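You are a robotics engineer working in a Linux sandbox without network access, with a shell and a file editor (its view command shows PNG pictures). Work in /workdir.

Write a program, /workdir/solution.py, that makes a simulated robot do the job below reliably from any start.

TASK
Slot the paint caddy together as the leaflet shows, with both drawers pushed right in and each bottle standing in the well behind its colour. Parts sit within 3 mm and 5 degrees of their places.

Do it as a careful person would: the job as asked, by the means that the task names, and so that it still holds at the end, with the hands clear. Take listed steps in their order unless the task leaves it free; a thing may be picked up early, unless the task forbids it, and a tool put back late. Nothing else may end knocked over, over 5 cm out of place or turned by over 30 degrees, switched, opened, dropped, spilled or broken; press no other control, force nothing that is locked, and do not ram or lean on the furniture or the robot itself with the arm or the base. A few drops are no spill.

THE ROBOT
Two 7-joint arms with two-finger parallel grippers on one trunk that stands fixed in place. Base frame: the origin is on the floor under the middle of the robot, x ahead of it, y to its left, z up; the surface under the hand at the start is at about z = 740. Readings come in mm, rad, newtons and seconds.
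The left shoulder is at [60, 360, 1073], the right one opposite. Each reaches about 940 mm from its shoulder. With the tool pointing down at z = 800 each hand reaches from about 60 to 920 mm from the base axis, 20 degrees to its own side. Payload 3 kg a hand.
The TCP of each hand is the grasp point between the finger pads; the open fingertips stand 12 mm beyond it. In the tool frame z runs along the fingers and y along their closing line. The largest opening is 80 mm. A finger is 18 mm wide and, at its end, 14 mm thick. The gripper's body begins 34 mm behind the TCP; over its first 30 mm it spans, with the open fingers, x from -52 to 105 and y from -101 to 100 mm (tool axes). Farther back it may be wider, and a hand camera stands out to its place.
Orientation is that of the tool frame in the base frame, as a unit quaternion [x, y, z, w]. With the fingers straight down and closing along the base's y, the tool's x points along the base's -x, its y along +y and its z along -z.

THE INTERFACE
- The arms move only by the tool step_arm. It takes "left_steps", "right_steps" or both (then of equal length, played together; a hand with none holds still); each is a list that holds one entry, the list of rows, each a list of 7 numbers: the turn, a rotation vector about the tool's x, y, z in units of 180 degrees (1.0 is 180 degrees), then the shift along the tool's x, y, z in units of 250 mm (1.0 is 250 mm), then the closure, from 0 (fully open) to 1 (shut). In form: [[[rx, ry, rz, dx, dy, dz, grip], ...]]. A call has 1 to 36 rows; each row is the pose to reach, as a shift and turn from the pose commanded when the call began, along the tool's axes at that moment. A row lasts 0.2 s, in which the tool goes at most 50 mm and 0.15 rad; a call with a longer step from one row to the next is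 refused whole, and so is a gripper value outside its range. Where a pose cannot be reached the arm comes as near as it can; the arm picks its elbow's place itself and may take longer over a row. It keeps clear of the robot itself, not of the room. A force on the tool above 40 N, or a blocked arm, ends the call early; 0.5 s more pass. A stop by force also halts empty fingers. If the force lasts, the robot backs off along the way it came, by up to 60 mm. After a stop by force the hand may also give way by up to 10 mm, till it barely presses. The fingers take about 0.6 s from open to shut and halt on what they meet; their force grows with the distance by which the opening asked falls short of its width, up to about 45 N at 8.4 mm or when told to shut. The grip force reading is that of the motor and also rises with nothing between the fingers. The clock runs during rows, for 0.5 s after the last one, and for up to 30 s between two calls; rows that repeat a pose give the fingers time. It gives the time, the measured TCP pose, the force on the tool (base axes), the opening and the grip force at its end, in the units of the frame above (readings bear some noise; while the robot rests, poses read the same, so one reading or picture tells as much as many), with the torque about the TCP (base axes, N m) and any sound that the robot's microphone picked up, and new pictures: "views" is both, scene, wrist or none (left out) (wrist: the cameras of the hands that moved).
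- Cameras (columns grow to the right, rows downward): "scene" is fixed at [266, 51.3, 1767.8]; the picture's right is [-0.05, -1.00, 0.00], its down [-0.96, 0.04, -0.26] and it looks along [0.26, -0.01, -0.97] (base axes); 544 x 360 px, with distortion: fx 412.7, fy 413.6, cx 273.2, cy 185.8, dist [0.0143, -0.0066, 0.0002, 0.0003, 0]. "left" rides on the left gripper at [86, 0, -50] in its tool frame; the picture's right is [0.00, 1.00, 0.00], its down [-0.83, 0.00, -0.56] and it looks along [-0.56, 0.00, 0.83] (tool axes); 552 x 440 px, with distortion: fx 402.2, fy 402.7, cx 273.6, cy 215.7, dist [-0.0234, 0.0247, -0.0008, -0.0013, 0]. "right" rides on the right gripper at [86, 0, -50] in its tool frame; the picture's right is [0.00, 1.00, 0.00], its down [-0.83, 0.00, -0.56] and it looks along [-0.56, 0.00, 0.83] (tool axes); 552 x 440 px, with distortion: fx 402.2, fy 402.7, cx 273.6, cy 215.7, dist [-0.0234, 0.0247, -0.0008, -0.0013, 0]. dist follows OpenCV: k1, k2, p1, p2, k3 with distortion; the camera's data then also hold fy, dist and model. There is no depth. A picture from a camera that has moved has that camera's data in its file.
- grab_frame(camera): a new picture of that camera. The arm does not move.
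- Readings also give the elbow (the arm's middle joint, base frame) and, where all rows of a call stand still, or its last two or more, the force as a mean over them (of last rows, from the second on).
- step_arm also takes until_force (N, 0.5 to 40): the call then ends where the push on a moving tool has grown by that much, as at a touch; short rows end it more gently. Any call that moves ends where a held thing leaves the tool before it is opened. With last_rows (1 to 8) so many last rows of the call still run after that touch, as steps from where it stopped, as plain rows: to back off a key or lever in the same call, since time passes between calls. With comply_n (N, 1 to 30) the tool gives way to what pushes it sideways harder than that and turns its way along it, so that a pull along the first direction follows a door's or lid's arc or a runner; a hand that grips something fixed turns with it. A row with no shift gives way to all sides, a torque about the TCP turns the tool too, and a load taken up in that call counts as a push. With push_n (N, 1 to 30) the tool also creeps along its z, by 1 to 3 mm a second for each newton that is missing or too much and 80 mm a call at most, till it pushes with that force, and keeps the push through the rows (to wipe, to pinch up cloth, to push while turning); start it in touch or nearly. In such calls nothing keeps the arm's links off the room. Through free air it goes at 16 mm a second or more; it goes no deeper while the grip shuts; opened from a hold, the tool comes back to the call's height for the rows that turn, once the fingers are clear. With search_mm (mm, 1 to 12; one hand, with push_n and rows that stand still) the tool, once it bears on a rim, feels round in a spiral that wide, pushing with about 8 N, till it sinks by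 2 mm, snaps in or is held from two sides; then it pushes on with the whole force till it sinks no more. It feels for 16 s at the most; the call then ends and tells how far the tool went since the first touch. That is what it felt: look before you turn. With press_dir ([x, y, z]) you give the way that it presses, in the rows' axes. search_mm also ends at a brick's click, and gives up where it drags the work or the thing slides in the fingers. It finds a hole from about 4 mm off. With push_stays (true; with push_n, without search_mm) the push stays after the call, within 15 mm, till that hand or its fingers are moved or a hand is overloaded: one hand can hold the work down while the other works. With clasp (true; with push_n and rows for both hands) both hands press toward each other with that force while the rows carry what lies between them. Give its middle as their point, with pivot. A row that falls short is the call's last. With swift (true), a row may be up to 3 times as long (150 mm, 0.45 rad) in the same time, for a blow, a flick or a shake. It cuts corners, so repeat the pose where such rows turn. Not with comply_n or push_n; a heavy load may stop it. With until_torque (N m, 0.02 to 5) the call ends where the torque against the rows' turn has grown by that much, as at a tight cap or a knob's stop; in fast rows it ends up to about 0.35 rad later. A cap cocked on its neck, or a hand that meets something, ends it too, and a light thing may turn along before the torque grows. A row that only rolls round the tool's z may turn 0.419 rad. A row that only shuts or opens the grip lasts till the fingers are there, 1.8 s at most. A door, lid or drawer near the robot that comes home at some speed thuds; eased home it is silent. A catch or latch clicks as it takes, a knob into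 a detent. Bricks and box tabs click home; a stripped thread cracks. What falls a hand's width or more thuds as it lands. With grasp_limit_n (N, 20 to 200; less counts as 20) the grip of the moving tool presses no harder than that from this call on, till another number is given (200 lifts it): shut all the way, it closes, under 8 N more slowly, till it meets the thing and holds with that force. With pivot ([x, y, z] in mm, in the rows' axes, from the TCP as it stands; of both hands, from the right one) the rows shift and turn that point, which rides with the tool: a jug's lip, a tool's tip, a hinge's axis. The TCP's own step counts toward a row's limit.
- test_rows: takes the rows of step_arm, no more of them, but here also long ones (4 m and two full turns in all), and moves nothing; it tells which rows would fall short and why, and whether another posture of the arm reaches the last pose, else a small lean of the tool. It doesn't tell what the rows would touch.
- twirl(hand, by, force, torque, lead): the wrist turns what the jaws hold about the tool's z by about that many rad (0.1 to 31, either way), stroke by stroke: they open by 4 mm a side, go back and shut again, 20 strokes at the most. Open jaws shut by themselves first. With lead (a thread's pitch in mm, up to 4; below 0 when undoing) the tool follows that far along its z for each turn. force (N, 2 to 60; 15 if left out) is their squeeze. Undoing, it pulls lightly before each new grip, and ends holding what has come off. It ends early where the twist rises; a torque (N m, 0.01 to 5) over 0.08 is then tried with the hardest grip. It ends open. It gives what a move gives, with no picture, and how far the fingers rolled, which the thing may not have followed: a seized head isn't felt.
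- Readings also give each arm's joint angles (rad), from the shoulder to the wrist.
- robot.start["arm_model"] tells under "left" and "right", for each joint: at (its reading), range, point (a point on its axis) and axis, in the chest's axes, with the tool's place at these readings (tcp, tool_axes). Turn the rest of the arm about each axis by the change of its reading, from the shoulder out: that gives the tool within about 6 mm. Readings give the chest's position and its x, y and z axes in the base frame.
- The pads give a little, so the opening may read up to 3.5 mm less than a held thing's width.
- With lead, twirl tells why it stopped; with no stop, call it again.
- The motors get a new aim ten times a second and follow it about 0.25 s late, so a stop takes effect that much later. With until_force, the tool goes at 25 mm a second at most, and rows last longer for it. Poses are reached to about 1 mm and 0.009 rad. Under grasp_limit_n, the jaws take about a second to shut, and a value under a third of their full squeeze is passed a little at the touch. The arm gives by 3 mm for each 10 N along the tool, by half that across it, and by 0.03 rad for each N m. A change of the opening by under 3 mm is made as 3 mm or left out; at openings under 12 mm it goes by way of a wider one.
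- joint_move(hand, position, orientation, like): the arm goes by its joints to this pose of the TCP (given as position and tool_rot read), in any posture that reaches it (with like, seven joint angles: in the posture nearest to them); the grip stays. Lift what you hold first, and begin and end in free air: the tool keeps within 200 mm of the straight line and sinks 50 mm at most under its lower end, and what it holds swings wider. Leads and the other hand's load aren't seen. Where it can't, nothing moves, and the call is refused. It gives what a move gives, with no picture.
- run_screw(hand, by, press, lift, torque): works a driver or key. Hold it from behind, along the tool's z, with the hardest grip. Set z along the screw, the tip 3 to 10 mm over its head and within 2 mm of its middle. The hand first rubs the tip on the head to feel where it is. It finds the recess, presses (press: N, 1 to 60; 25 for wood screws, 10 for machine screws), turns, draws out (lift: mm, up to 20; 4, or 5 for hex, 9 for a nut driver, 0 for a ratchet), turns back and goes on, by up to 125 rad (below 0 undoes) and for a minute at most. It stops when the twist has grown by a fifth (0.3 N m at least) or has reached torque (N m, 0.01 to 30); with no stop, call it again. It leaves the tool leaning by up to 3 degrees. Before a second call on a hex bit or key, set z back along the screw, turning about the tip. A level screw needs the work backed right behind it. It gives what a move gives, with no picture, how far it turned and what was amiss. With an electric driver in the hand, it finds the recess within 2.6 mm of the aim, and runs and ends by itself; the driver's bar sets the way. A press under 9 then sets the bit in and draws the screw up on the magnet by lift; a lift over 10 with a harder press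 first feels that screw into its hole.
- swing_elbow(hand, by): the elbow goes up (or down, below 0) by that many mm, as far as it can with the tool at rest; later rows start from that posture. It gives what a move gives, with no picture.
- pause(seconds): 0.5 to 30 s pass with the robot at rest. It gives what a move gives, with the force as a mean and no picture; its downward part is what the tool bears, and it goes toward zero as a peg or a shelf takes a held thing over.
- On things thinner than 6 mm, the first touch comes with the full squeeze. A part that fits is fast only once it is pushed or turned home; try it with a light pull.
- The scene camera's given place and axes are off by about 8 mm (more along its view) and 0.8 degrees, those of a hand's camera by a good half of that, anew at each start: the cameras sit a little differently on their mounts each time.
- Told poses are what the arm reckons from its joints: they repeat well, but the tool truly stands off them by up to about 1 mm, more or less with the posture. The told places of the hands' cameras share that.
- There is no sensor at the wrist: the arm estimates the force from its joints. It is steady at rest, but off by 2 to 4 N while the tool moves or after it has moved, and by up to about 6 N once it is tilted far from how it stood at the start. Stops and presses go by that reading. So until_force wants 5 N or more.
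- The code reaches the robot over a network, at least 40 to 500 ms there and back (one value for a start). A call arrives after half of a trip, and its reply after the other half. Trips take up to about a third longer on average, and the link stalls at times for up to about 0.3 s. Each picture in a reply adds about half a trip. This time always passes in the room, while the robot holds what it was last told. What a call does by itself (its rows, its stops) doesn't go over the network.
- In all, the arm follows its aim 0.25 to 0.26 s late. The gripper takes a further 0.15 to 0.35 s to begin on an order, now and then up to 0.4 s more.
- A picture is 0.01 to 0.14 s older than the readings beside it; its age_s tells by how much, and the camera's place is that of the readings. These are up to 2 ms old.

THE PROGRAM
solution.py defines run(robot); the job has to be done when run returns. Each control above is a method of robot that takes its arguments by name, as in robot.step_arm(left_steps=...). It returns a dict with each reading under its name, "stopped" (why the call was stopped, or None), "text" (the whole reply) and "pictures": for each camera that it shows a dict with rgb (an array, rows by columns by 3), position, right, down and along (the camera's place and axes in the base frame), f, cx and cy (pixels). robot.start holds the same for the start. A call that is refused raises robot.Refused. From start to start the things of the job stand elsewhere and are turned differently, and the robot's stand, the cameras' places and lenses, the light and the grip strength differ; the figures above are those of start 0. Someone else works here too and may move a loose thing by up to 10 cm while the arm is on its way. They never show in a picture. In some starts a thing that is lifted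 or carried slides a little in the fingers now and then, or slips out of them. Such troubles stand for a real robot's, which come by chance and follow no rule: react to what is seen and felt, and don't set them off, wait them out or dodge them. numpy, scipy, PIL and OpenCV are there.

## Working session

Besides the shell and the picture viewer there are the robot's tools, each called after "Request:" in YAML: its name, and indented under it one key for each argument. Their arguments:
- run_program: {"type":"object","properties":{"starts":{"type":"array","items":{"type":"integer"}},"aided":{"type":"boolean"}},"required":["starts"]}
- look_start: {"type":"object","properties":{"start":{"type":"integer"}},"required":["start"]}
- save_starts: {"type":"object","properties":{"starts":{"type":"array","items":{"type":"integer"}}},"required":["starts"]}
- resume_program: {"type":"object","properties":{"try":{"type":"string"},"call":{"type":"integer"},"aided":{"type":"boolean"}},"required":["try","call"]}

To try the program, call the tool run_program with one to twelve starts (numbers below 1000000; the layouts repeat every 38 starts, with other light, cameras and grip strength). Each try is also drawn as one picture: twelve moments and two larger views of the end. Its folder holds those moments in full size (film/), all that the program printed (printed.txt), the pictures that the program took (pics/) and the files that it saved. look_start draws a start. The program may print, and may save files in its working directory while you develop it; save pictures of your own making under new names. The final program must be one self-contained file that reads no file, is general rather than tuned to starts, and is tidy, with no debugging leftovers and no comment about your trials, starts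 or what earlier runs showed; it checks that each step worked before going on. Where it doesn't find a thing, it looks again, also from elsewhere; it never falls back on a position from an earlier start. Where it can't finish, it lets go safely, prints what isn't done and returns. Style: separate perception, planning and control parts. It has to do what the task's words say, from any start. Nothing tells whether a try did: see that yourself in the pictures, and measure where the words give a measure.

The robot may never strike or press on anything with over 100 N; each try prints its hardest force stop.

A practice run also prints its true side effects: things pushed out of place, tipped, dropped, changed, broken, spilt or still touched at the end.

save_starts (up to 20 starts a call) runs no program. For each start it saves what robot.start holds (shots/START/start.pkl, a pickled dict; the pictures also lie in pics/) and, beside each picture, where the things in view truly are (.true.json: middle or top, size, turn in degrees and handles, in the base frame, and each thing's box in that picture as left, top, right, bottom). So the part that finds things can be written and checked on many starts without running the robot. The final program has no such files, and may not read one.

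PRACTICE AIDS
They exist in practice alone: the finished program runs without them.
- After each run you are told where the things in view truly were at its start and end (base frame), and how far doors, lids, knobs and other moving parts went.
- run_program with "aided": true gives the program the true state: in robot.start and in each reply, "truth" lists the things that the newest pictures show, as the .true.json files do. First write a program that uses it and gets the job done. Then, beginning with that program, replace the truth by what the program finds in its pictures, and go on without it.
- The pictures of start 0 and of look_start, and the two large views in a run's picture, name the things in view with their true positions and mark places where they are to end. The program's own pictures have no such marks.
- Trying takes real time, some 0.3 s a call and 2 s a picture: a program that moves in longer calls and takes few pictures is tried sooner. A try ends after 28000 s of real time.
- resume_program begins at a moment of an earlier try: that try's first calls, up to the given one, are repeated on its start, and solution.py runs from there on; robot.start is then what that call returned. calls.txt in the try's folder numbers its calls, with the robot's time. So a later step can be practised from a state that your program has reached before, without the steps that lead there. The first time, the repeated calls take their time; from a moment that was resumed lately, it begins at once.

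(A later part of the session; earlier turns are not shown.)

Request:
run_program:
  starts: [109,110,111,112,113,114,115,116,117,118,119,120]
  aided: true

```text
start 109: the program ran to its end; ended at 1205 s after 603 calls; force stops 0; side effects: none; picture: runs/044_start109/film.png
truly, at the start (base frame, mm): slotted caddy base middle [735.0, -76.0, 748.0], turned -92.0 degrees; short upright panel middle [673.0, 137.0, 778.0], turned -58.0 degrees; short upright panel middle [708.0, 160.0, 778.0], turned -58.0 degrees; short upright panel middle [744.0, 182.0, 778.0], turned -58.0 degrees; long back panel middle [779.0, 205.0, 778.0], turned -58.0 degrees; caddy top middle [820.0, -302.0, 751.0], turned -93.0 degrees; small caddy drawer middle [711.0, -210.0, 761.0], turned 71.0 degrees; small caddy drawer middle [722.0, -385.0, 761.0], turned 87.0 degrees; sealed red wash middle [834.0, -148.0, 779.0], turned 16.0 degrees; sealed green wash middle [706.0, -307.0, 779.0], turned 129.0 degrees; sealed blue wash middle [572.0, -54.0, 779.0], turned 145.0 degrees; panel holder middle [726.0, 171.0, 748.0], turned -58.0 degrees; pink mould half middle [680.0, 410.0, 749.0], turned -97.0 degrees; clamp bar middle [780.0, 375.0, 745.0], turned -87.0 degrees
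truly, at the end (base frame, mm): slotted caddy base middle [538.0, 131.0, 748.0], turned -63.0 degrees; short upright panel middle [535.0, 130.0, 778.0], turned 28.0 degrees; short upright panel middle [504.0, 188.0, 778.0], turned 27.0 degrees; short upright panel middle [565.0, 71.0, 778.0], turned -152.0 degrees; long back panel middle [567.0, 147.0, 778.0], turned -63.0 degrees; caddy top middle [538.0, 132.0, 812.0], turned -63.0 degrees; sealed red wash middle [518.0, 165.0, 849.0], turned -50.0 degrees; sealed green wash middle [535.0, 130.0, 848.0], turned -114.0 degrees; sealed blue wash middle [553.0, 96.0, 849.0], turned 67.0 degrees; model barrel middle [575.0, -715.0, 752.0], turned -90.0 degrees
truly, parts that move: brown box left front ear turns from 90 (shut) to 0 (open) degrees: -0 at the start, -0 to -0 on the way, -0 at the end; brown box left lid wing turns from 90 (shut) to 0 (open) degrees: 0 at the start, 0 to 0 on the way, 0 at the end
third short panel: the short panel has slipped out of the fingers
third short panel: the short panel is not in its place
second short panel: the fingers did not get hold of the short panel
The caddy is put together.

start 110: the program ran to its end; ended at 510 s after 303 calls; force stops 0; side effects: none; picture: runs/044_start110/film.png
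truly, at the start (base frame, mm): slotted caddy base middle [568.0, -42.0, 748.0], turned -13.0 degrees; short upright panel middle [503.0, 208.0, 778.0], turned -106.0 degrees; short upright panel middle [543.0, 196.0, 778.0], turned -106.0 degrees; short upright panel middle [583.0, 185.0, 778.0], turned -106.0 degrees; long back panel middle [624.0, 173.0, 778.0], turned -106.0 degrees; caddy top middle [768.0, -244.0, 751.0], turned -93.0 degrees; small caddy drawer middle [504.0, -183.0, 761.0], turned -67.0 degrees; small caddy drawer middle [627.0, -272.0, 761.0], turned 36.0 degrees; sealed red wash middle [779.0, 17.0, 779.0], turned -64.0 degrees; sealed green wash middle [703.0, 200.0, 779.0], turned -87.0 degrees; sealed blue wash middle [643.0, 65.0, 779.0], turned -166.0 degrees; panel holder middle [563.0, 190.0, 748.0], turned -106.0 degrees; clamp bar middle [680.0, 425.0, 745.0], turned -87.0 degrees; pink mould half middle [580.0, 460.0, 749.0], turned -97.0 degrees; sealed casting stone tub middle [950.0, 305.0, 813.0], turned -98.0 degrees; brass thumb nut middle [739.0, 605.0, 747.0], turned 90.0 degrees
truly, at the end (base frame, mm): slotted caddy base middle [524.0, -2.0, 748.0], turned -89.0 degrees; short upright panel middle [520.0, -2.0, 778.0], turned -179.0 degrees; short upright panel middle [519.0, 64.0, 778.0], turned 1.0 degrees; short upright panel middle [522.0, -68.0, 778.0], turned 1.0 degrees; long back panel middle [558.0, -1.0, 778.0], turned -89.0 degrees; caddy top middle [525.0, -2.0, 811.0], turned -89.0 degrees; small caddy drawer middle [522.0, -35.0, 777.0], turned -89.0 degrees; small caddy drawer middle [520.0, 31.0, 777.0], turned -89.0 degrees; sealed red wash middle [519.0, 35.0, 848.0], turned -122.0 degrees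; sealed green wash middle [520.0, -3.0, 848.0], turned -175.0 degrees; sealed blue wash middle [522.0, -41.0, 848.0], turned 106.0 degrees; pink mould half middle [580.0, 460.0, 749.0], turned -97.0 degrees; model barrel middle [475.0, -665.0, 752.0], turned -90.0 degrees; figurine middle [565.0, -655.0, 753.0], turned -75.0 degrees; mould clamp base middle [625.0, 640.0, 774.0], turned -90.0 degrees; clamp bar middle [680.0, 425.0, 745.0], turned -87.0 degrees
truly, parts that move: brown box left front ear turns from 90 (shut) to 0 (open) degrees: -0 at the start, -0 to -0 on the way, -0 at the end
second drawer: the fingers did not get hold of the drawer
The caddy is put together.

start 111: the program ran to its end; ended at 750 s after 343 calls; force stops 0; side effects: none; picture: runs/044_start111/film.png
truly, at the start (base frame, mm): slotted caddy base middle [774.0, -47.0, 748.0], turned -66.0 degrees; short upright panel middle [717.0, 137.0, 778.0], turned -72.0 degrees; short upright panel middle [757.0, 150.0, 778.0], turned -72.0 degrees; short upright panel middle [797.0, 163.0, 778.0], turned -72.0 degrees; long back panel middle [837.0, 175.0, 778.0], turned -72.0 degrees; caddy top middle [891.0, -233.0, 751.0], turned -76.0 degrees; small caddy drawer middle [651.0, -201.0, 761.0], turned -78.0 degrees; small caddy drawer middle [718.0, -328.0, 761.0], turned -11.0 degrees; sealed red wash middle [654.0, -39.0, 779.0], turned 97.0 degrees; sealed green wash middle [616.0, -133.0, 779.0], turned 9.0 degrees; sealed blue wash middle [629.0, 14.0, 779.0], turned 87.0 degrees; panel holder middle [777.0, 156.0, 748.0], turned -72.0 degrees
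truly, at the end (base frame, mm): slotted caddy base middle [667.0, -26.0, 748.0], turned -118.0 degrees; short upright panel middle [695.0, 34.0, 778.0], turned 152.0 degrees; short upright panel middle [664.0, -24.0, 778.0], turned -28.0 degrees; short upright panel middle [633.0, -82.0, 778.0], turned -28.0 degrees; long back panel middle [696.0, -41.0, 778.0], turned -118.0 degrees; caddy top middle [668.0, -26.0, 811.0], turned -118.0 degrees; small caddy drawer middle [680.0, 5.0, 777.0], turned -118.0 degrees; small caddy drawer middle [649.0, -53.0, 777.0], turned -118.0 degrees; sealed red wash middle [682.0, 10.0, 848.0], turned 85.0 degrees; sealed green wash middle [665.0, -24.0, 848.0], turned 9.0 degrees; sealed blue wash middle [645.0, -57.0, 848.0], turned -17.0 degrees; model barrel middle [625.0, -665.0, 752.0], turned -90.0 degrees
truly, parts that move: brown box left front ear turns from 90 (shut) to 0 (open) degrees: -0 at the start, -0 to -0 on the way, -0 at the end; brown box left side turns from 90 (shut) to 0 (open) degrees: -0 at the start, -0 to -0 on the way, -0 at the end
The caddy is put together.

start 112: the program ran to its end; ended at 641 s after 312 calls; force stops 0; side effects: none; picture: runs/044_start112/film.png
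truly, at the start (base frame, mm): slotted caddy base middle [677.0, 24.0, 748.0], turned 178.0 degrees; short upright panel middle [557.0, 251.0, 778.0], turned -98.0 degrees; short upright panel middle [598.0, 245.0, 778.0], turned -98.0 degrees; short upright panel middle [640.0, 239.0, 778.0], turned -98.0 degrees; long back panel middle [681.0, 233.0, 778.0], turned -98.0 degrees; caddy top middle [776.0, -206.0, 751.0], turned -71.0 degrees; small caddy drawer middle [638.0, -136.0, 761.0], turned 39.0 degrees; small caddy drawer middle [564.0, -258.0, 761.0], turned -87.0 degrees; sealed red wash middle [736.0, -54.0, 779.0], turned -151.0 degrees; sealed green wash middle [716.0, 109.0, 779.0], turned 159.0 degrees; sealed blue wash middle [539.0, -37.0, 779.0], turned 116.0 degrees; panel holder middle [619.0, 242.0, 748.0], turned -98.0 degrees; pink mould half middle [630.0, 510.0, 749.0], turned -97.0 degrees; clamp bar middle [730.0, 475.0, 745.0], turned -87.0 degrees; paint caddy leaflet middle [967.0, 21.0, 873.0], turned -90.0 degrees
truly, at the end (base frame, mm): slotted caddy base middle [484.0, 80.0, 748.0], turned -76.0 degrees; short upright panel middle [465.0, 143.0, 778.0], turned 14.0 degrees; short upright panel middle [496.0, 15.0, 778.0], turned -166.0 degrees; long back panel middle [517.0, 88.0, 778.0], turned -76.0 degrees; caddy top middle [485.0, 80.0, 812.0], turned -76.0 degrees; small caddy drawer middle [489.0, 48.0, 777.0], turned -76.0 degrees; small caddy drawer middle [473.0, 111.0, 777.0], turned -76.0 degrees; sealed red wash middle [472.0, 117.0, 849.0], turned -44.0 degrees; sealed green wash middle [481.0, 79.0, 848.0], turned 82.0 degrees; sealed blue wash middle [490.0, 42.0, 848.0], turned -20.0 degrees; model barrel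 middle [525.0, -615.0, 752.0], turned -90.0 degrees; pink mould half middle [630.0, 510.0, 749.0], turned -97.0 degrees; figurine middle [615.0, -605.0, 753.0], turned -75.0 degrees; brown box left front ear middle [514.0, -714.0, 741.0], turned to -0.0 degrees (shut 90.0, open 0.0)
truly, parts that move: brown box left front ear turns from 90 (shut) to 0 (open) degrees: -0 at the start, -0 to -0 on the way, -0 at the end
first drawer: the drawer has slipped out of the fingers
The caddy is put together.

start 113: the program ran to its end; ended at 1748 s after 630 calls; force stops 0; side effects: none; picture: runs/044_start113/film.png
truly, at the start (base frame, mm): slotted caddy base middle [741.0, -104.0, 748.0], turned -79.0 degrees; short upright panel middle [496.0, 96.0, 778.0], turned -79.0 degrees; short upright panel middle [538.0, 103.0, 778.0], turned -79.0 degrees; short upright panel middle [579.0, 111.0, 778.0], turned -79.0 degrees; long back panel middle [620.0, 119.0, 778.0], turned -79.0 degrees; caddy top middle [725.0, -293.0, 751.0], turned 92.0 degrees; small caddy drawer middle [479.0, -255.0, 761.0], turned -72.0 degrees; small caddy drawer middle [588.0, -321.0, 761.0], turned 90.0 degrees; sealed red wash middle [464.0, -161.0, 779.0], turned 142.0 degrees; sealed green wash middle [537.0, -79.0, 779.0], turned -20.0 degrees; sealed blue wash middle [553.0, -209.0, 779.0], turned 148.0 degrees; panel holder middle [558.0, 107.0, 748.0], turned -79.0 degrees; pink mould half middle [580.0, 360.0, 749.0], turned -97.0 degrees; clamp bar middle [680.0, 325.0, 745.0], turned -87.0 degrees; figurine middle [565.0, -755.0, 753.0], turned -75.0 degrees; model altar middle [655.0, -760.0, 750.0], turned -99.0 degrees
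truly, at the end (base frame, mm): slotted caddy base middle [741.0, -103.0, 748.0], turned -79.0 degrees; short upright panel middle [593.0, 129.0, 786.0], turned 0.0 degrees; short upright panel middle [564.0, 85.0, 763.0], turned -84.0 degrees; short upright panel middle [607.0, 92.0, 759.0], turned -84.0 degrees; long back panel middle [527.0, 130.0, 763.0], turned 92.0 degrees; caddy top middle [725.0, -293.0, 751.0], turned 92.0 degrees; small caddy drawer middle [479.0, -255.0, 761.0], turned -72.0 degrees; small caddy drawer middle [588.0, -321.0, 761.0], turned 90.0 degrees; sealed red wash middle [464.0, -161.0, 779.0], turned 142.0 degrees; sealed green wash middle [537.0, -79.0, 779.0], turned -20.0 degrees; sealed blue wash middle [553.0, -209.0, 779.0], turned 148.0 degrees; mould clamp base middle [625.0, 540.0, 774.0], turned -90.0 degrees; model barrel middle [475.0, -765.0, 752.0], turned -90.0 degrees; blue mould half middle [580.0, 710.0, 749.0], turned -85.0 degrees
first short panel: the short panel does not go in
first short panel: the panel holder is not to be seen
first short panel: no short panel is ready to be taken
first short panel: no short panel is ready to be taken
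first short panel: no short panel is ready to be taken
first short panel: the panel holder is not to be seen
first short panel: the panel holder is not to be seen
first short panel: no short panel is ready to be taken
Not done: first short panel, placing of the base, clearing round the base, second short panel, third short panel, back panel, top, first drawer, second drawer, blue bottle, green bottle, red bottle, last check

start 114: the program ran to its end; ended at 544 s after 286 calls; force stops 0; side effects: none; picture: runs/044_start114/film.png
truly, at the start (base frame, mm): slotted caddy base middle [506.0, 57.0, 748.0], turned -8.0 degrees; short upright panel middle [533.0, 224.0, 778.0], turned -55.0 degrees; short upright panel middle [567.0, 248.0, 778.0], turned -55.0 degrees; short upright panel middle [602.0, 272.0, 778.0], turned -55.0 degrees; long back panel middle [636.0, 296.0, 778.0], turned -55.0 degrees; caddy top middle [711.0, -199.0, 751.0], turned -86.0 degrees; small caddy drawer middle [451.0, -110.0, 761.0], turned 26.0 degrees; small caddy drawer middle [578.0, -227.0, 761.0], turned -92.0 degrees; sealed red wash middle [663.0, 25.0, 779.0], turned -91.0 degrees; sealed green wash middle [718.0, -76.0, 779.0], turned 150.0 degrees; sealed blue wash middle [622.0, -53.0, 779.0], turned -6.0 degrees; panel holder middle [585.0, 260.0, 748.0], turned -55.0 degrees; clamp bar middle [680.0, 475.0, 745.0], turned -87.0 degrees; pink mould half middle [580.0, 510.0, 749.0], turned -97.0 degrees; sealed casting stone tub middle [950.0, 355.0, 813.0], turned -98.0 degrees; paint caddy leaflet middle [895.0, 26.0, 873.0], turned -86.0 degrees
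truly, at the end (base frame, mm): slotted caddy base middle [503.0, 61.0, 748.0], turned -74.0 degrees; short upright panel middle [499.0, 60.0, 778.0], turned -164.0 degrees; short upright panel middle [481.0, 123.0, 778.0], turned 16.0 degrees; short upright panel middle [518.0, -3.0, 778.0], turned 16.0 degrees; long back panel middle [535.0, 70.0, 778.0], turned -74.0 degrees; caddy top middle [503.0, 61.0, 812.0], turned -74.0 degrees; small caddy drawer middle [491.0, 93.0, 777.0], turned -74.0 degrees; small caddy drawer middle [509.0, 29.0, 777.0], turned -74.0 degrees; sealed red wash middle [489.0, 96.0, 848.0], turned -163.0 degrees; sealed green wash middle [500.0, 61.0, 848.0], turned -103.0 degrees; sealed blue wash middle [511.0, 24.0, 848.0], turned -46.0 degrees; model barrel middle [475.0, -615.0, 752.0], turned -90.0 degrees; figurine middle [565.0, -605.0, 753.0], turned -75.0 degrees; brown box left front ear middle [464.0, -714.0, 741.0], turned to -0.0 degrees (shut 90.0, open 0.0); clamp bar middle [680.0, 475.0, 745.0], turned -87.0 degrees; model altar middle [655.0, -610.0, 750.0], turned -99.0 degrees
truly, parts that move: brown box left front ear turns from 90 (shut) to 0 (open) degrees: -0 at the start, -0 to -0 on the way, -0 at the end
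top: the fingers did not get hold of the top
The caddy is put together.

start 115: the program ran to its end; ended at 487 s after 290 calls; force stops 0; side effects: none; picture: runs/044_start115/film.png
truly, at the start (base frame, mm): slotted caddy base middle [729.0, 25.0, 748.0], turned 8.0 degrees; short upright panel middle [636.0, 176.0, 778.0], turned -72.0 degrees; short upright panel middle [676.0, 188.0, 778.0], turned -72.0 degrees; short upright panel middle [716.0, 201.0, 778.0], turned -72.0 degrees; long back panel middle [756.0, 214.0, 778.0], turned -72.0 degrees; caddy top middle [828.0, -244.0, 751.0], turned 99.0 degrees; small caddy drawer middle [597.0, -176.0, 761.0], turned 149.0 degrees; small caddy drawer middle [701.0, -322.0, 761.0], turned -96.0 degrees; sealed red wash middle [728.0, -110.0, 779.0], turned 106.0 degrees; sealed green wash middle [894.0, -88.0, 779.0], turned 70.0 degrees; sealed blue wash middle [875.0, 101.0, 779.0], turned -25.0 degrees; panel holder middle [696.0, 195.0, 748.0], turned -72.0 degrees; pink mould half middle [680.0, 460.0, 749.0], turned -97.0 degrees; clamp bar middle [780.0, 425.0, 745.0], turned -87.0 degrees
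truly, at the end (base frame, mm): slotted caddy base middle [645.0, -21.0, 748.0], turned -104.0 degrees; short upright panel middle [657.0, 44.0, 778.0], turned -14.0 degrees; short upright panel middle [626.0, -84.0, 778.0], turned -13.0 degrees; long back panel middle [678.0, -29.0, 778.0], turned -104.0 degrees; caddy top middle [646.0, -21.0, 812.0], turned -104.0 degrees; sealed red wash middle [651.0, 17.0, 849.0], turned 46.0 degrees; sealed green wash middle [642.0, -20.0, 849.0], turned -52.0 degrees; sealed blue wash middle [633.0, -57.0, 849.0], turned -116.0 degrees; model barrel middle [575.0, -665.0, 752.0], turned -90.0 degrees
The caddy is put together.

start 116: the program ran to its end; ended at 495 s after 269 calls; force stops 0; side effects: none; picture: runs/044_start116/film.png
truly, at the start (base frame, mm): slotted caddy base middle [622.0, -8.0, 748.0], turned -94.0 degrees; short upright panel middle [558.0, 254.0, 778.0], turned -101.0 degrees; short upright panel middle [599.0, 246.0, 778.0], turned -101.0 degrees; short upright panel middle [640.0, 238.0, 778.0], turned -101.0 degrees; long back panel middle [681.0, 230.0, 778.0], turned -101.0 degrees; caddy top middle [831.0, -188.0, 751.0], turned -43.0 degrees; small caddy drawer middle [665.0, -151.0, 761.0], turned -80.0 degrees; small caddy drawer middle [612.0, -252.0, 761.0], turned -94.0 degrees; sealed red wash middle [874.0, 111.0, 779.0], turned 15.0 degrees; sealed green wash middle [761.0, 73.0, 779.0], turned 126.0 degrees; sealed blue wash middle [772.0, -11.0, 779.0], turned -40.0 degrees; panel holder middle [620.0, 242.0, 748.0], turned -101.0 degrees; pink mould half middle [680.0, 510.0, 749.0], turned -97.0 degrees; clamp bar middle [780.0, 475.0, 745.0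], turned -87.0 degrees
truly, at the end (base frame, mm): slotted caddy base middle [627.0, -8.0, 748.0], turned -94.0 degrees; short upright panel middle [623.0, -8.0, 778.0], turned -3.0 degrees; short upright panel middle [627.0, 58.0, 778.0], turned -4.0 degrees; short upright panel middle [619.0, -74.0, 778.0], turned -4.0 degrees; long back panel middle [660.0, -11.0, 778.0], turned -94.0 degrees; caddy top middle [628.0, -8.0, 812.0], turned -94.0 degrees; small caddy drawer middle [622.0, -41.0, 777.0], turned -94.0 degrees; small caddy drawer middle [626.0, 25.0, 777.0], turned -94.0 degrees; sealed red wash middle [626.0, 30.0, 849.0], turned -61.0 degrees; sealed green wash middle [624.0, -8.0, 849.0], turned 38.0 degrees; sealed blue wash middle [622.0, -47.0, 849.0], turned 76.0 degrees; model barrel middle [575.0, -615.0, 752.0], turned -90.0 degrees; figurine middle [665.0, -605.0, 753.0], turned -75.0 degrees; brown box left front ear middle [564.0, -714.0, 741.0], turned to -0.0 degrees (shut 90.0, open 0.0)
truly, parts that move: brown box left side turns from 90 (shut) to 0 (open) degrees: -0 at the start, -0 to -0 on the way, -0 at the end; brown box left back ear turns from 90 (shut) to 0 (open) degrees: 0 at the start, 0 to 0 on the way, 0 at the end; brown box left front ear turns from 90 (shut) to 0 (open) degrees: -0 at the start, -0 to -0 on the way, -0 at the end
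The caddy is put together.

start 117: the program ran to its end; ended at 520 s after 304 calls; force stops 0; side effects: none; picture: runs/044_start117/film.png
truly, at the start (base frame, mm): slotted caddy base middle [478.0, -174.0, 748.0], turned -94.0 degrees; short upright panel middle [611.0, 247.0, 778.0], turned -95.0 degrees; short upright panel middle [652.0, 243.0, 778.0], turned -95.0 degrees; short upright panel middle [694.0, 239.0, 778.0], turned -95.0 degrees; long back panel middle [736.0, 235.0, 778.0], turned -95.0 degrees; caddy top middle [767.0, -127.0, 751.0], turned -95.0 degrees; small caddy drawer middle [606.0, -136.0, 761.0], turned -75.0 degrees; small caddy drawer middle [646.0, -236.0, 761.0], turned -110.0 degrees; sealed red wash middle [774.0, 2.0, 779.0], turned -134.0 degrees; sealed green wash middle [716.0, 10.0, 779.0], turned 163.0 degrees; sealed blue wash middle [673.0, 66.0, 779.0], turned 16.0 degrees; panel holder middle [673.0, 241.0, 748.0], turned -95.0 degrees; pink mould half middle [630.0, 510.0, 749.0], turned -97.0 degrees; clamp bar middle [730.0, 475.0, 745.0], turned -87.0 degrees; figurine middle [615.0, -605.0, 753.0], turned -75.0 degrees
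truly, at the end (base frame, mm): slotted caddy base middle [503.0, -82.0, 748.0], turned -106.0 degrees; short upright panel middle [500.0, -81.0, 778.0], turned -16.0 degrees; short upright panel middle [518.0, -17.0, 778.0], turned -16.0 degrees; short upright panel middle [482.0, -144.0, 778.0], turned -16.0 degrees; long back panel middle [535.0, -91.0, 778.0], turned -106.0 degrees; caddy top middle [504.0, -82.0, 811.0], turned -106.0 degrees; small caddy drawer middle [492.0, -112.0, 777.0], turned -106.0 degrees; small caddy drawer middle [509.0, -49.0, 777.0], turned -106.0 degrees; sealed red wash middle [511.0, -45.0, 848.0], turned 150.0 degrees; sealed green wash middle [500.0, -82.0, 848.0], turned -122.0 degrees; sealed blue wash middle [490.0, -118.0, 848.0], turned 103.0 degrees; model barrel middle [525.0, -615.0, 752.0], turned -90.0 degrees; pink mould half middle [630.0, 510.0, 749.0], turned -97.0 degrees; figurine middle [615.0, -605.0, 753.0], turned -75.0 degrees; brown box left front ear middle [514.0, -714.0, 741.0], turned to -0.0 degrees (shut 90.0, open 0.0)
truly, parts that move: brown box left front ear turns from 90 (shut) to 0 (open) degrees: -0 at the start, -0 to -0 on the way, -0 at the end
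second drawer: the fingers did not get hold of the drawer
The caddy is put together.

start 118: the program ran to its end; ended at 498 s after 284 calls; force stops 0; side effects: none; picture: runs/044_start118/film.png
truly, at the start (base frame, mm): slotted caddy base middle [539.0, 87.0, 748.0], turned 10.0 degrees; short upright panel middle [516.0, 245.0, 778.0], turned -86.0 degrees; short upright panel middle [558.0, 247.0, 778.0], turned -86.0 degrees; short upright panel middle [600.0, 250.0, 778.0], turned -86.0 degrees; long back panel middle [642.0, 253.0, 778.0], turned -86.0 degrees; caddy top middle [723.0, -49.0, 751.0], turned 146.0 degrees; small caddy drawer middle [565.0, -71.0, 761.0], turned -94.0 degrees; small caddy drawer middle [535.0, -175.0, 761.0], turned 82.0 degrees; sealed red wash middle [405.0, -14.0, 779.0], turned -165.0 degrees; sealed green wash middle [733.0, 126.0, 779.0], turned -13.0 degrees; sealed blue wash middle [739.0, 226.0, 779.0], turned -129.0 degrees; panel holder middle [579.0, 249.0, 748.0], turned -86.0 degrees; pink mould half middle [580.0, 560.0, 749.0], turned -97.0 degrees; clamp bar middle [680.0, 525.0, 745.0], turned -87.0 degrees; paint caddy leaflet middle [931.0, 72.0, 873.0], turned -91.0 degrees
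truly, at the end (base frame, mm): slotted caddy base middle [425.0, 100.0, 748.0], turned -89.0 degrees; short upright panel middle [420.0, 166.0, 778.0], turned -179.0 degrees; short upright panel middle [422.0, 34.0, 778.0], turned 1.0 degrees; long back panel middle [458.0, 100.0, 778.0], turned -89.0 degrees; caddy top middle [426.0, 100.0, 812.0], turned -89.0 degrees; small caddy drawer middle [422.0, 133.0, 777.0], turned -89.0 degrees; small caddy drawer middle [422.0, 67.0, 777.0], turned -89.0 degrees; sealed red wash middle [421.0, 138.0, 849.0], turned 74.0 degrees; sealed green wash middle [421.0, 100.0, 848.0], turned -102.0 degrees; sealed blue wash middle [422.0, 62.0, 849.0], turned -115.0 degrees; model barrel middle [475.0, -565.0, 752.0], turned -90.0 degrees; figurine middle [565.0, -555.0, 753.0], turned -75.0 degrees; pink mould half middle [580.0, 560.0, 749.0], turned -97.0 degrees; brown box left front ear middle [464.0, -664.0, 741.0], turned to -0.0 degrees (shut 90.0, open 0.0); brown box left side middle [551.0, -664.0, 741.0], turned to -0.0 degrees (shut 90.0, open 0.0); model altar middle [655.0, -560.0, 750.0], turned -99.0 degrees
truly, parts that move: brown box left front ear turns from 90 (shut) to 0 (open) degrees: -0 at the start, -0 to -0 on the way, -0 at the end; brown box left side turns from 90 (shut) to 0 (open) degrees: -0 at the start, -0 to -0 on the way, -0 at the end
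The caddy is put together.

start 119: the program ran to its end; ended at 620 s after 349 calls; force stops 0; side effects: none; picture: runs/044_start119/film.png
truly, at the start (base frame, mm): slotted caddy base middle [634.0, -100.0, 748.0], turned -127.0 degrees; short upright panel middle [608.0, 110.0, 778.0], turned -83.0 degrees; short upright panel middle [649.0, 115.0, 778.0], turned -83.0 degrees; short upright panel middle [691.0, 120.0, 778.0], turned -83.0 degrees; long back panel middle [733.0, 125.0, 778.0], turned -83.0 degrees; caddy top middle [756.0, -434.0, 751.0], turned -47.0 degrees; small caddy drawer middle [472.0, -178.0, 761.0], turned -105.0 degrees; small caddy drawer middle [451.0, -340.0, 761.0], turned -129.0 degrees; sealed red wash middle [617.0, -301.0, 779.0], turned -61.0 degrees; sealed green wash middle [673.0, -308.0, 779.0], turned 155.0 degrees; sealed blue wash middle [455.0, -1.0, 779.0], turned 20.0 degrees; panel holder middle [670.0, 118.0, 748.0], turned -83.0 degrees; pink mould half middle [580.0, 360.0, 749.0], turned -97.0 degrees; clamp bar middle [680.0, 325.0, 745.0], turned -87.0 degrees
truly, at the end (base frame, mm): slotted caddy base middle [664.0, -101.0, 748.0], turned -90.0 degrees; short upright panel middle [660.0, -101.0, 778.0], turned 0.0 degrees; short upright panel middle [661.0, -35.0, 778.0], turned 0.0 degrees; short upright panel middle [660.0, -167.0, 778.0], turned -180.0 degrees; long back panel middle [697.0, -102.0, 778.0], turned -90.0 degrees; caddy top middle [665.0, -101.0, 812.0], turned -90.0 degrees; small caddy drawer middle [661.0, -68.0, 777.0], turned -90.0 degrees; small caddy drawer middle [661.0, -134.0, 777.0], turned -90.0 degrees; sealed red wash middle [662.0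, -62.0, 849.0], turned 30.0 degrees; sealed green wash middle [660.0, -101.0, 849.0], turned -115.0 degrees; sealed blue wash middle [661.0, -139.0, 849.0], turned -21.0 degrees; model barrel middle [475.0, -765.0, 752.0], turned -90.0 degrees
truly, parts that move: brown box left lid wing turns from 90 (shut) to 0 (open) degrees: 0 at the start, 0 to 0 on the way, 0 at the end; brown box left front ear turns from 90 (shut) to 0 (open) degrees: -0 at the start, -0 to -0 on the way, -0 at the end; brown box left side turns from 90 (shut) to 0 (open) degrees: -0 at the start, -0 to -0 on the way, -0 at the end
second drawer: the drawer has slipped out of the fingers
second drawer: the drawer has slipped out of the fingers
The caddy is put together.

start 120: the program ran to its end; ended at 555 s after 312 calls; force stops 0; side effects: none; picture: runs/044_start120/film.png
truly, at the start (base frame, mm): slotted caddy base middle [802.0, -62.0, 748.0], turned -179.0 degrees; short upright panel middle [705.0, 165.0, 778.0], turned -111.0 degrees; short upright panel middle [744.0, 150.0, 778.0], turned -111.0 degrees; short upright panel middle [784.0, 135.0, 778.0], turned -111.0 degrees; long back panel middle [823.0, 120.0, 778.0], turned -111.0 degrees; caddy top middle [880.0, -258.0, 751.0], turned -91.0 degrees; small caddy drawer middle [705.0, -202.0, 761.0], turned -90.0 degrees; small caddy drawer middle [750.0, -344.0, 761.0], turned 4.0 degrees; sealed red wash middle [663.0, -288.0, 779.0], turned 77.0 degrees; sealed green wash middle [902.0, 104.0, 779.0], turned -125.0 degrees; sealed blue wash middle [616.0, -119.0, 779.0], turned -163.0 degrees; panel holder middle [764.0, 143.0, 748.0], turned -111.0 degrees; pink mould half middle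 [730.0, 410.0, 749.0], turned -97.0 degrees; clamp bar middle [830.0, 375.0, 745.0], turned -87.0 degrees
truly, at the end (base frame, mm): slotted caddy base middle [585.0, 0.0, 748.0], turned -91.0 degrees; short upright panel middle [579.0, -65.0, 778.0], turned -1.0 degrees; long back panel middle [618.0, 0.0, 778.0], turned 89.0 degrees; caddy top middle [585.0, 1.0, 812.0], turned -91.0 degrees; sealed red wash middle [582.0, 39.0, 848.0], turned 166.0 degrees; sealed green wash middle [581.0, 1.0, 848.0], turned 158.0 degrees; sealed blue wash middle [581.0, -37.0, 849.0], turned 76.0 degrees
The caddy is put together.
```

```bash
cd /workdir && ls && python dev/st.py 044 2>&1 | tail -40; cat dev/sh.sh; ls runs 2>/dev/null | tail -5
```

```text
dev
pics
runs
shots
solution.py
src
start0
tmp
     605 1625.2 SPACE short panel MISSING [601.47 124.77 791.79] tilt 0.0
     605 1625.2 SPACE short panel MISSING [585.03 78.2 778. ] tilt 0.0
     605 1625.2 SPACE short panel MISSING [578.58 111.17 778. ] tilt 0.0
     605 1625.2 SPACE back panel MISSING [526.18 129.87 762.67] tilt 81.0
     605 1625.2 SPACE panel holder MISSING [559.15 85.44 740. ] tilt 0.0
     605 1625.2 SPACE short panel MISSING [601.47 124.77 791.79] tilt 0.0
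     605 1625.2 SPACE short panel MISSING [585.03 78.2 778. ] tilt 0.0
     605 1625.2 SPACE short panel MISSING [578.58 111.17 778. ] tilt 0.0
     613 1665.3 SPACE back panel MISSING [526.18 129.87 762.67] tilt 81.0
     613 1665.3 SPACE panel holder MISSING [559.15 85.44 740. ] tilt 0.0
     613 1665.3 SPACE short panel MISSING [601.47 124.77 791.79] tilt 0.0
     613 1665.3 SPACE short panel MISSING [585.03 78.2 778. ] tilt 0.0
     613 1665.3 SPACE short panel MISSING [578.58 111.17 778. ] tilt 0.0
     613 1665.3 SPACE back panel MISSING [526.18 129.87 762.67] tilt 81.0
     613 1665.3 SPACE panel holder MISSING [559.15 85.44 740. ] tilt 0.0
     613 1665.3 SPACE short panel MISSING [601.47 124.77 791.79] tilt 0.0
     613 1665.3 SPACE short panel MISSING [585.03 78.2 778. ] tilt 0.0
     613 1665.3 SPACE short panel MISSING [578.58 111.17 778. ] tilt 0.0
     621 1705.2 SPACE back panel MISSING [526.18 129.87 762.67] tilt 81.0
     621 1705.2 SPACE panel holder MISSING [559.15 85.44 740. ] tilt 0.0
     621 1705.2 SPACE short panel MISSING [601.47 124.77 791.79] tilt 0.0
     621 1705.2 SPACE short panel MISSING [585.03 78.2 778. ] tilt 0.0
     621 1705.2 SPACE short panel MISSING [578.58 111.17 778. ] tilt 0.0
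     621 1705.2 SPACE back panel MISSING [526.18 129.87 762.67] tilt 81.0
     621 1705.2 SPACE panel holder MISSING [559.15 85.44 740. ] tilt 0.0
     621 1705.2 SPACE short panel MISSING [601.47 124.77 791.79] tilt 0.0
     621 1705.2 SPACE short panel MISSING [585.03 78.2 778. ] tilt 0.0
     621 1705.2 SPACE short panel MISSING [578.58 111.17 778. ] tilt 0.0
     629 1744.2 SETBACK attempt>fit_part>fetch no short panel is ready to be taken
044_start114 J1 0.9 J3 0.8 swing 10 jm 6 picks 11 hover 10 lineup 10 feel 8 dr 4 conf F/N 0 0 reach 0 front [-37.2, -37.4]
     138 252.2 SETBACK fit_part>fetch>pick>grip the fingers did not get hold of the top
044_start115 J1 1.1 J3 0.9 swing 9 jm 6 picks 11 hover 10 lineup 10 feel 8 dr 4 conf F/N 0 6 reach 0 front [-37.2, -37.2]
044_start116 J1 0.8 J3 0.8 swing 12 jm 4 picks 11 hover 10 lineup 10 feel 8 dr 4 conf F/N 0 0 reach 0 front [-37.8, -37.5]
044_start117 J1 1.0 J3 0.7 swing 15 jm 4 picks 12 hover 10 lineup 10 feel 8 dr 4 conf F/N 0 0 reach 0 front [-37.2, -37.4]
     181 306.7 SETBACK fetch>park>pick>grip the fingers did not get hold of the drawer
044_start118 J1 1.1 J3 2.0 swing 9 jm 4 picks 11 hover 10 lineup 11 feel 8 dr 4 conf F/N 0 0 reach 0 front [-37.6, -37.6]
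044_start119 J1 1.1 J3 0.7 swing 13 jm 6 picks 13 hover 11 lineup 11 feel 9 dr 4 conf F/N 0 8 reach 0 front [-37.2, -37.0]
     220 382.1 SETBACK park>pick>lift>move the drawer has slipped out of the fingers
     253 445.2 SETBACK fetch>pick>lift>move the drawer has slipped out of the fingers
044_start120 J1 0.7 J3 0.9 swing 7 jm 4 picks 12 hover 10 lineup 11 feel 8 dr 4 conf F/N 0 0 reach 0 front [-37.5, -37.5]
#!/bin/bash
# sh.sh run from to [regex] [width]
awk -v a=$2 -v b=$3 '$1>=a && $1<=b' /workdir/runs/$1*/log.txt | grep -v "= push" | grep -E "${4:-.}" | sed -E 's/fit_short_panel>|fit_part>|fetch>|fit_drawer>|fit_bottle>|attempt>|slot_in>| cpu[0-9]\.[0-9]|panel //g; s/  +/ /g; s/ J \[.*//' | cut -c1-${5:-170}
044_start116
044_start117
044_start118
044_start119
044_start120
```

```bash
cd /workdir && ls runs/044_start113; bash dev/sh.sh 044_start113 0 70 . 190 | head -120
```

```text
calls.txt
film
film.png
log.txt
pics
printed.txt
rec.pkl
solution.py
 1 2.6 l travel>withdraw>go>move 10 [399.9, 479.5, 1079.7] F [1, 0, 1] w 80.1
 2 3.5 l survey>travel>withdraw>unwind joint_move [400.1, 480.1, 1079.9] F [1, 0, 0] w 80.1
 3 5.1 r survey>travel>go>move 5 [439.6, -320.1, 1064.7] F [-1, 0, -1] w 80.1
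 5 7.4 r survey>travel>go>move 7 [689.9, -320.4, 1065.1] F [1, 1, 0] w 80.1
 7 9.8 r survey>travel>go>move 8 [689.1, -49.6, 1065.2] F [-1, 0, -1] w 80.1
 9 13.2 r travel>withdraw>go>move 13 [399.7, -480.4, 1080.4] F [0, 1, -1] w 80.1
 10 15.3 l survey>travel>go>move 7 [439.5, 239.4, 1064.7] F [0, -2, 1] w 80.1
 12 17.7 l survey>travel>go>move 7 [689.1, 239.2, 1064.7] F [0, -1, 1] w 80.1
 14 20.4 l survey>travel>go>move 10 [438.2, -30.2, 1064.2] F [0, -3, 1] w 80.1
 16 26.6 l get_bearings>travel>go>move 10 [522.5, 68.4, 946.1] F [1, -1, 1] w 80.1
 18 30.4 l get_bearings>travel>go>move 15 [559.2, 99.8, 951.7] F [0, -2, 1] w 80.1
 20 33.6 l get_bearings>travel>go>move 11 [506.7, 211.0, 918.3] F [1, -2, 0] w 80.1
 22 36.6 l get_bearings>travel>go>move 11 [578.7, 141.0, 946.3] F [2, -1, 0] w 80.1
 24 42.0 l travel>withdraw>go>move 19 [399.1, 480.2, 1080.2] F [0, -1, 1] w 80.1
 25 45.2 r get_bearings>travel>go>move 13 [712.5, -76.0, 950.1] F [-1, 0, 0] w 80.1
 27 48.6 r get_bearings>travel>go>move 13 [692.8, -132.1, 951.9] F [-1, 0, -1] w 80.1
 29 51.2 r get_bearings>travel>go>move 9 [678.6, -215.8, 922.8] F [0, 2, 0] w 80.1
 31 52.6 r get_bearings>travel>go>raise_elbow swing_elbow [678.6, -215.8, 923.0] F [-2, 0, 0] w 80.1
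 31 52.6 TEXT right hand out of reach, approached as far as the arm can: row 1 [0.047, 0.394, 0.171, 1.979, 0.103, 0.66, -0.922]
 32 55.4 r get_bearings>travel>go>move 11 [758.6, -156.4, 951.3] F [0, -1, 0] w 80.1
 33 55.4 MOUNT right [-1.13 5.43 0.79] [-0.13 0.58 0.03]
 33 55.4 MOUNT left [-3.6 2.53 -0.7 ] [ 0.47 -0.45 1.17]
 33 55.4 AT holder [557.17 107.38 738.62] 101.0
 33 55.4 AT top [ 723.82 -292.41 740.56] 92.1
 33 55.4 AT base [ 741.01 -103.1 739.62] -79.2
 33 55.4 AT drawer [ 587.69 -321.05 740.38] 90.5
 33 55.4 AT drawer [ 477.86 -256.18 740.56] -71.3
 33 55.4 AT red bottle [ 462.71 -161.93 740.02] 1.8
 33 55.4 AT green bottle [525.1 -82.59 740.11] -1.3
 33 55.4 AT blue bottle [ 558.16 -216.66 740.01] 1.2
 33 55.4 LEAF [ 829.14 -162. ] [-201. 221.]
 33 55.4 ===== bring_holder_near
 33 55.4 ===== fit_part
 33 55.4 PICK short 0.3 r w6 lean 0>0 tcp [ 0. 0. 14.]
 34 59.4 r pick>grip>set_opening 2 [758.4, -156.3, 951.7] F [0, -1, -1] w 23.8
 35 61.9 r grip>travel>go>move 9 [619.5, 119.2, 857.1] F [-1, 0, -1] w 23.8
 36 61.9 r LOOK pick>grip>expect holder:1.4/0.2 
 37 63.2 r pick>grip>move 2 [620.1, 120.4, 841.5] F [-1, 0, -1] w 23.8
 38 66.6 r pick>grip>feel 14 [620.1, 120.4, 791.3] F [0, 0, 0] w 23.8
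 39 66.6 r LOOK pick>grip holder:0.4/0.2 
 40 68.4 r pick>grip>close_on>set_opening 2 [620.1, 120.3, 791.2] F [1, 0, 0] w 5.6
 41 69.6 r pick>move 3 [620.1, 120.1, 802.9] F [1, 0, -2] w 5.6
 42 71.2 r pick>lift>move 5 [619.6, 120.6, 888.5] F [0, 1, -2] w 5.6
 43 75.2 r hover>travel>go>move 17 [737.4, -103.6, 888.7] F [0, 1, 0] w 5.6
 44 75.2 r LOOK hover top:2.0/0.0 base:0.5/0.1 HELD short d=[-0. 0. -0.] r=[-0. -0. -0.] sup=[ 0.45 64. ] 
 45 78.5 r line_up>move 10 [737.4, -104.4, 804.2] F [0, 1, 0] w 5.6
 46 78.5 r LOOK line_up base:0.2/0.0 HELD short d=[0. 0. 0.] r=[-0. -0. 0.] sup=[ 0.36 64. ] 
 47 80.6 r feel 4 [737.7, -104.2, 798.9] F [0, 1, 1] w 5.6 stopped in row 4 (right hand): the force
 48 81.6 r move 2 [737.0, -104.2, 804.5] F [-1, 2, -2] w 5.6
 49 83.4 r hover>travel>go>move 6 [737.0, -103.9, 888.5] F [-1, 0, 0] w 5.6
 50 83.4 r LOOK hover top:0.9/0.0 base:0.3/0.0 HELD short d=[ 0. 0. -0.] r=[-0. -0. 0.] sup=[ 0.36 64. ] 
 51 86.7 r line_up>move 10 [736.9, -103.8, 804.0] F [1, 0, -2] w 5.6
 52 86.7 r LOOK line_up base:0.4/0.0 HELD short d=[0. 0. 0.] r=[-0. -0. 0.] sup=[ 0.34 64. ] 
 53 88.6 r feel 4 [737.1, -103.9, 798.9] F [1, 1, 1] w 5.6 stopped in row 4 (right hand): the force
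 54 89.6 r move 2 [736.7, -104.0, 805.2] F [0, 0, -2] w 5.6
 55 91.4 r hover>travel>go>move 6 [737.0, -104.4, 888.8] F [1, 0, -1] w 5.6
 56 91.4 r LOOK hover top:0.2/0.0 base:0.5/0.0 HELD short d=[-0. 0. 0.] r=[0. 0. 0.] sup=[ 0.36 64. ] 
 57 94.6 r line_up>move 10 [736.2, -104.4, 804.1] F [0, 1, -1] w 5.6
 58 94.6 r LOOK line_up base:0.5/0.0 HELD short d=[ 0. -0. 0.] r=[-0. 0. 0.] sup=[ 0.34 64. ] 
 59 96.7 r feel 4 [736.7, -104.1, 798.9] F [0, -1, -1] w 5.6 stopped in row 4 (right hand): the force
 60 97.7 r move 2 [736.3, -104.1, 804.7] F [-1, 0, -1] w 5.6
 61 99.5 r hover>travel>go>move 6 [737.6, -104.5, 888.0] F [1, 2, -1] w 5.6
 62 99.5 r LOOK hover top:0.3/0.0 base:0.2/0.0 HELD short d=[0. 0. 0.] r=[ 0. 0. -0.] sup=[ 0.39 64. ] 
 63 102.8 r line_up>move 10 [738.1, -104.6, 803.7] F [-1, 0, 0] w 5.6
 64 103.8 r line_up>settle>move 2 [738.6, -103.6, 804.4] F [0, 0, 0] w 5.6
 65 103.8 r LOOK line_up base:0.1/0.1 HELD short d=[0. 0. 0.] r=[ 0. 0. -0.] sup=[ 0.36 64. ] 
 66 105.9 r feel 4 [738.7, -103.1, 798.9] F [-1, 1, 0] w 5.6 stopped in row 4 (right hand): the force
 67 106.9 r move 2 [738.0, -104.0, 804.6] F [1, 0, -1] w 5.6
 68 108.7 r hover>travel>go>move 6 [738.3, -104.4, 888.9] F [0, 1, -1] w 5.6
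 69 108.7 r LOOK hover top:0.3/0.0 base:0.3/0.0 HELD short d=[0. 0. 0.] r=[-0. 0. -0.] sup=[ 0.39 64. ] 
 70 112.0 r line_up>move 10 [737.4, -104.3, 804.4] F [-1, 1, -1] w 5.6
```

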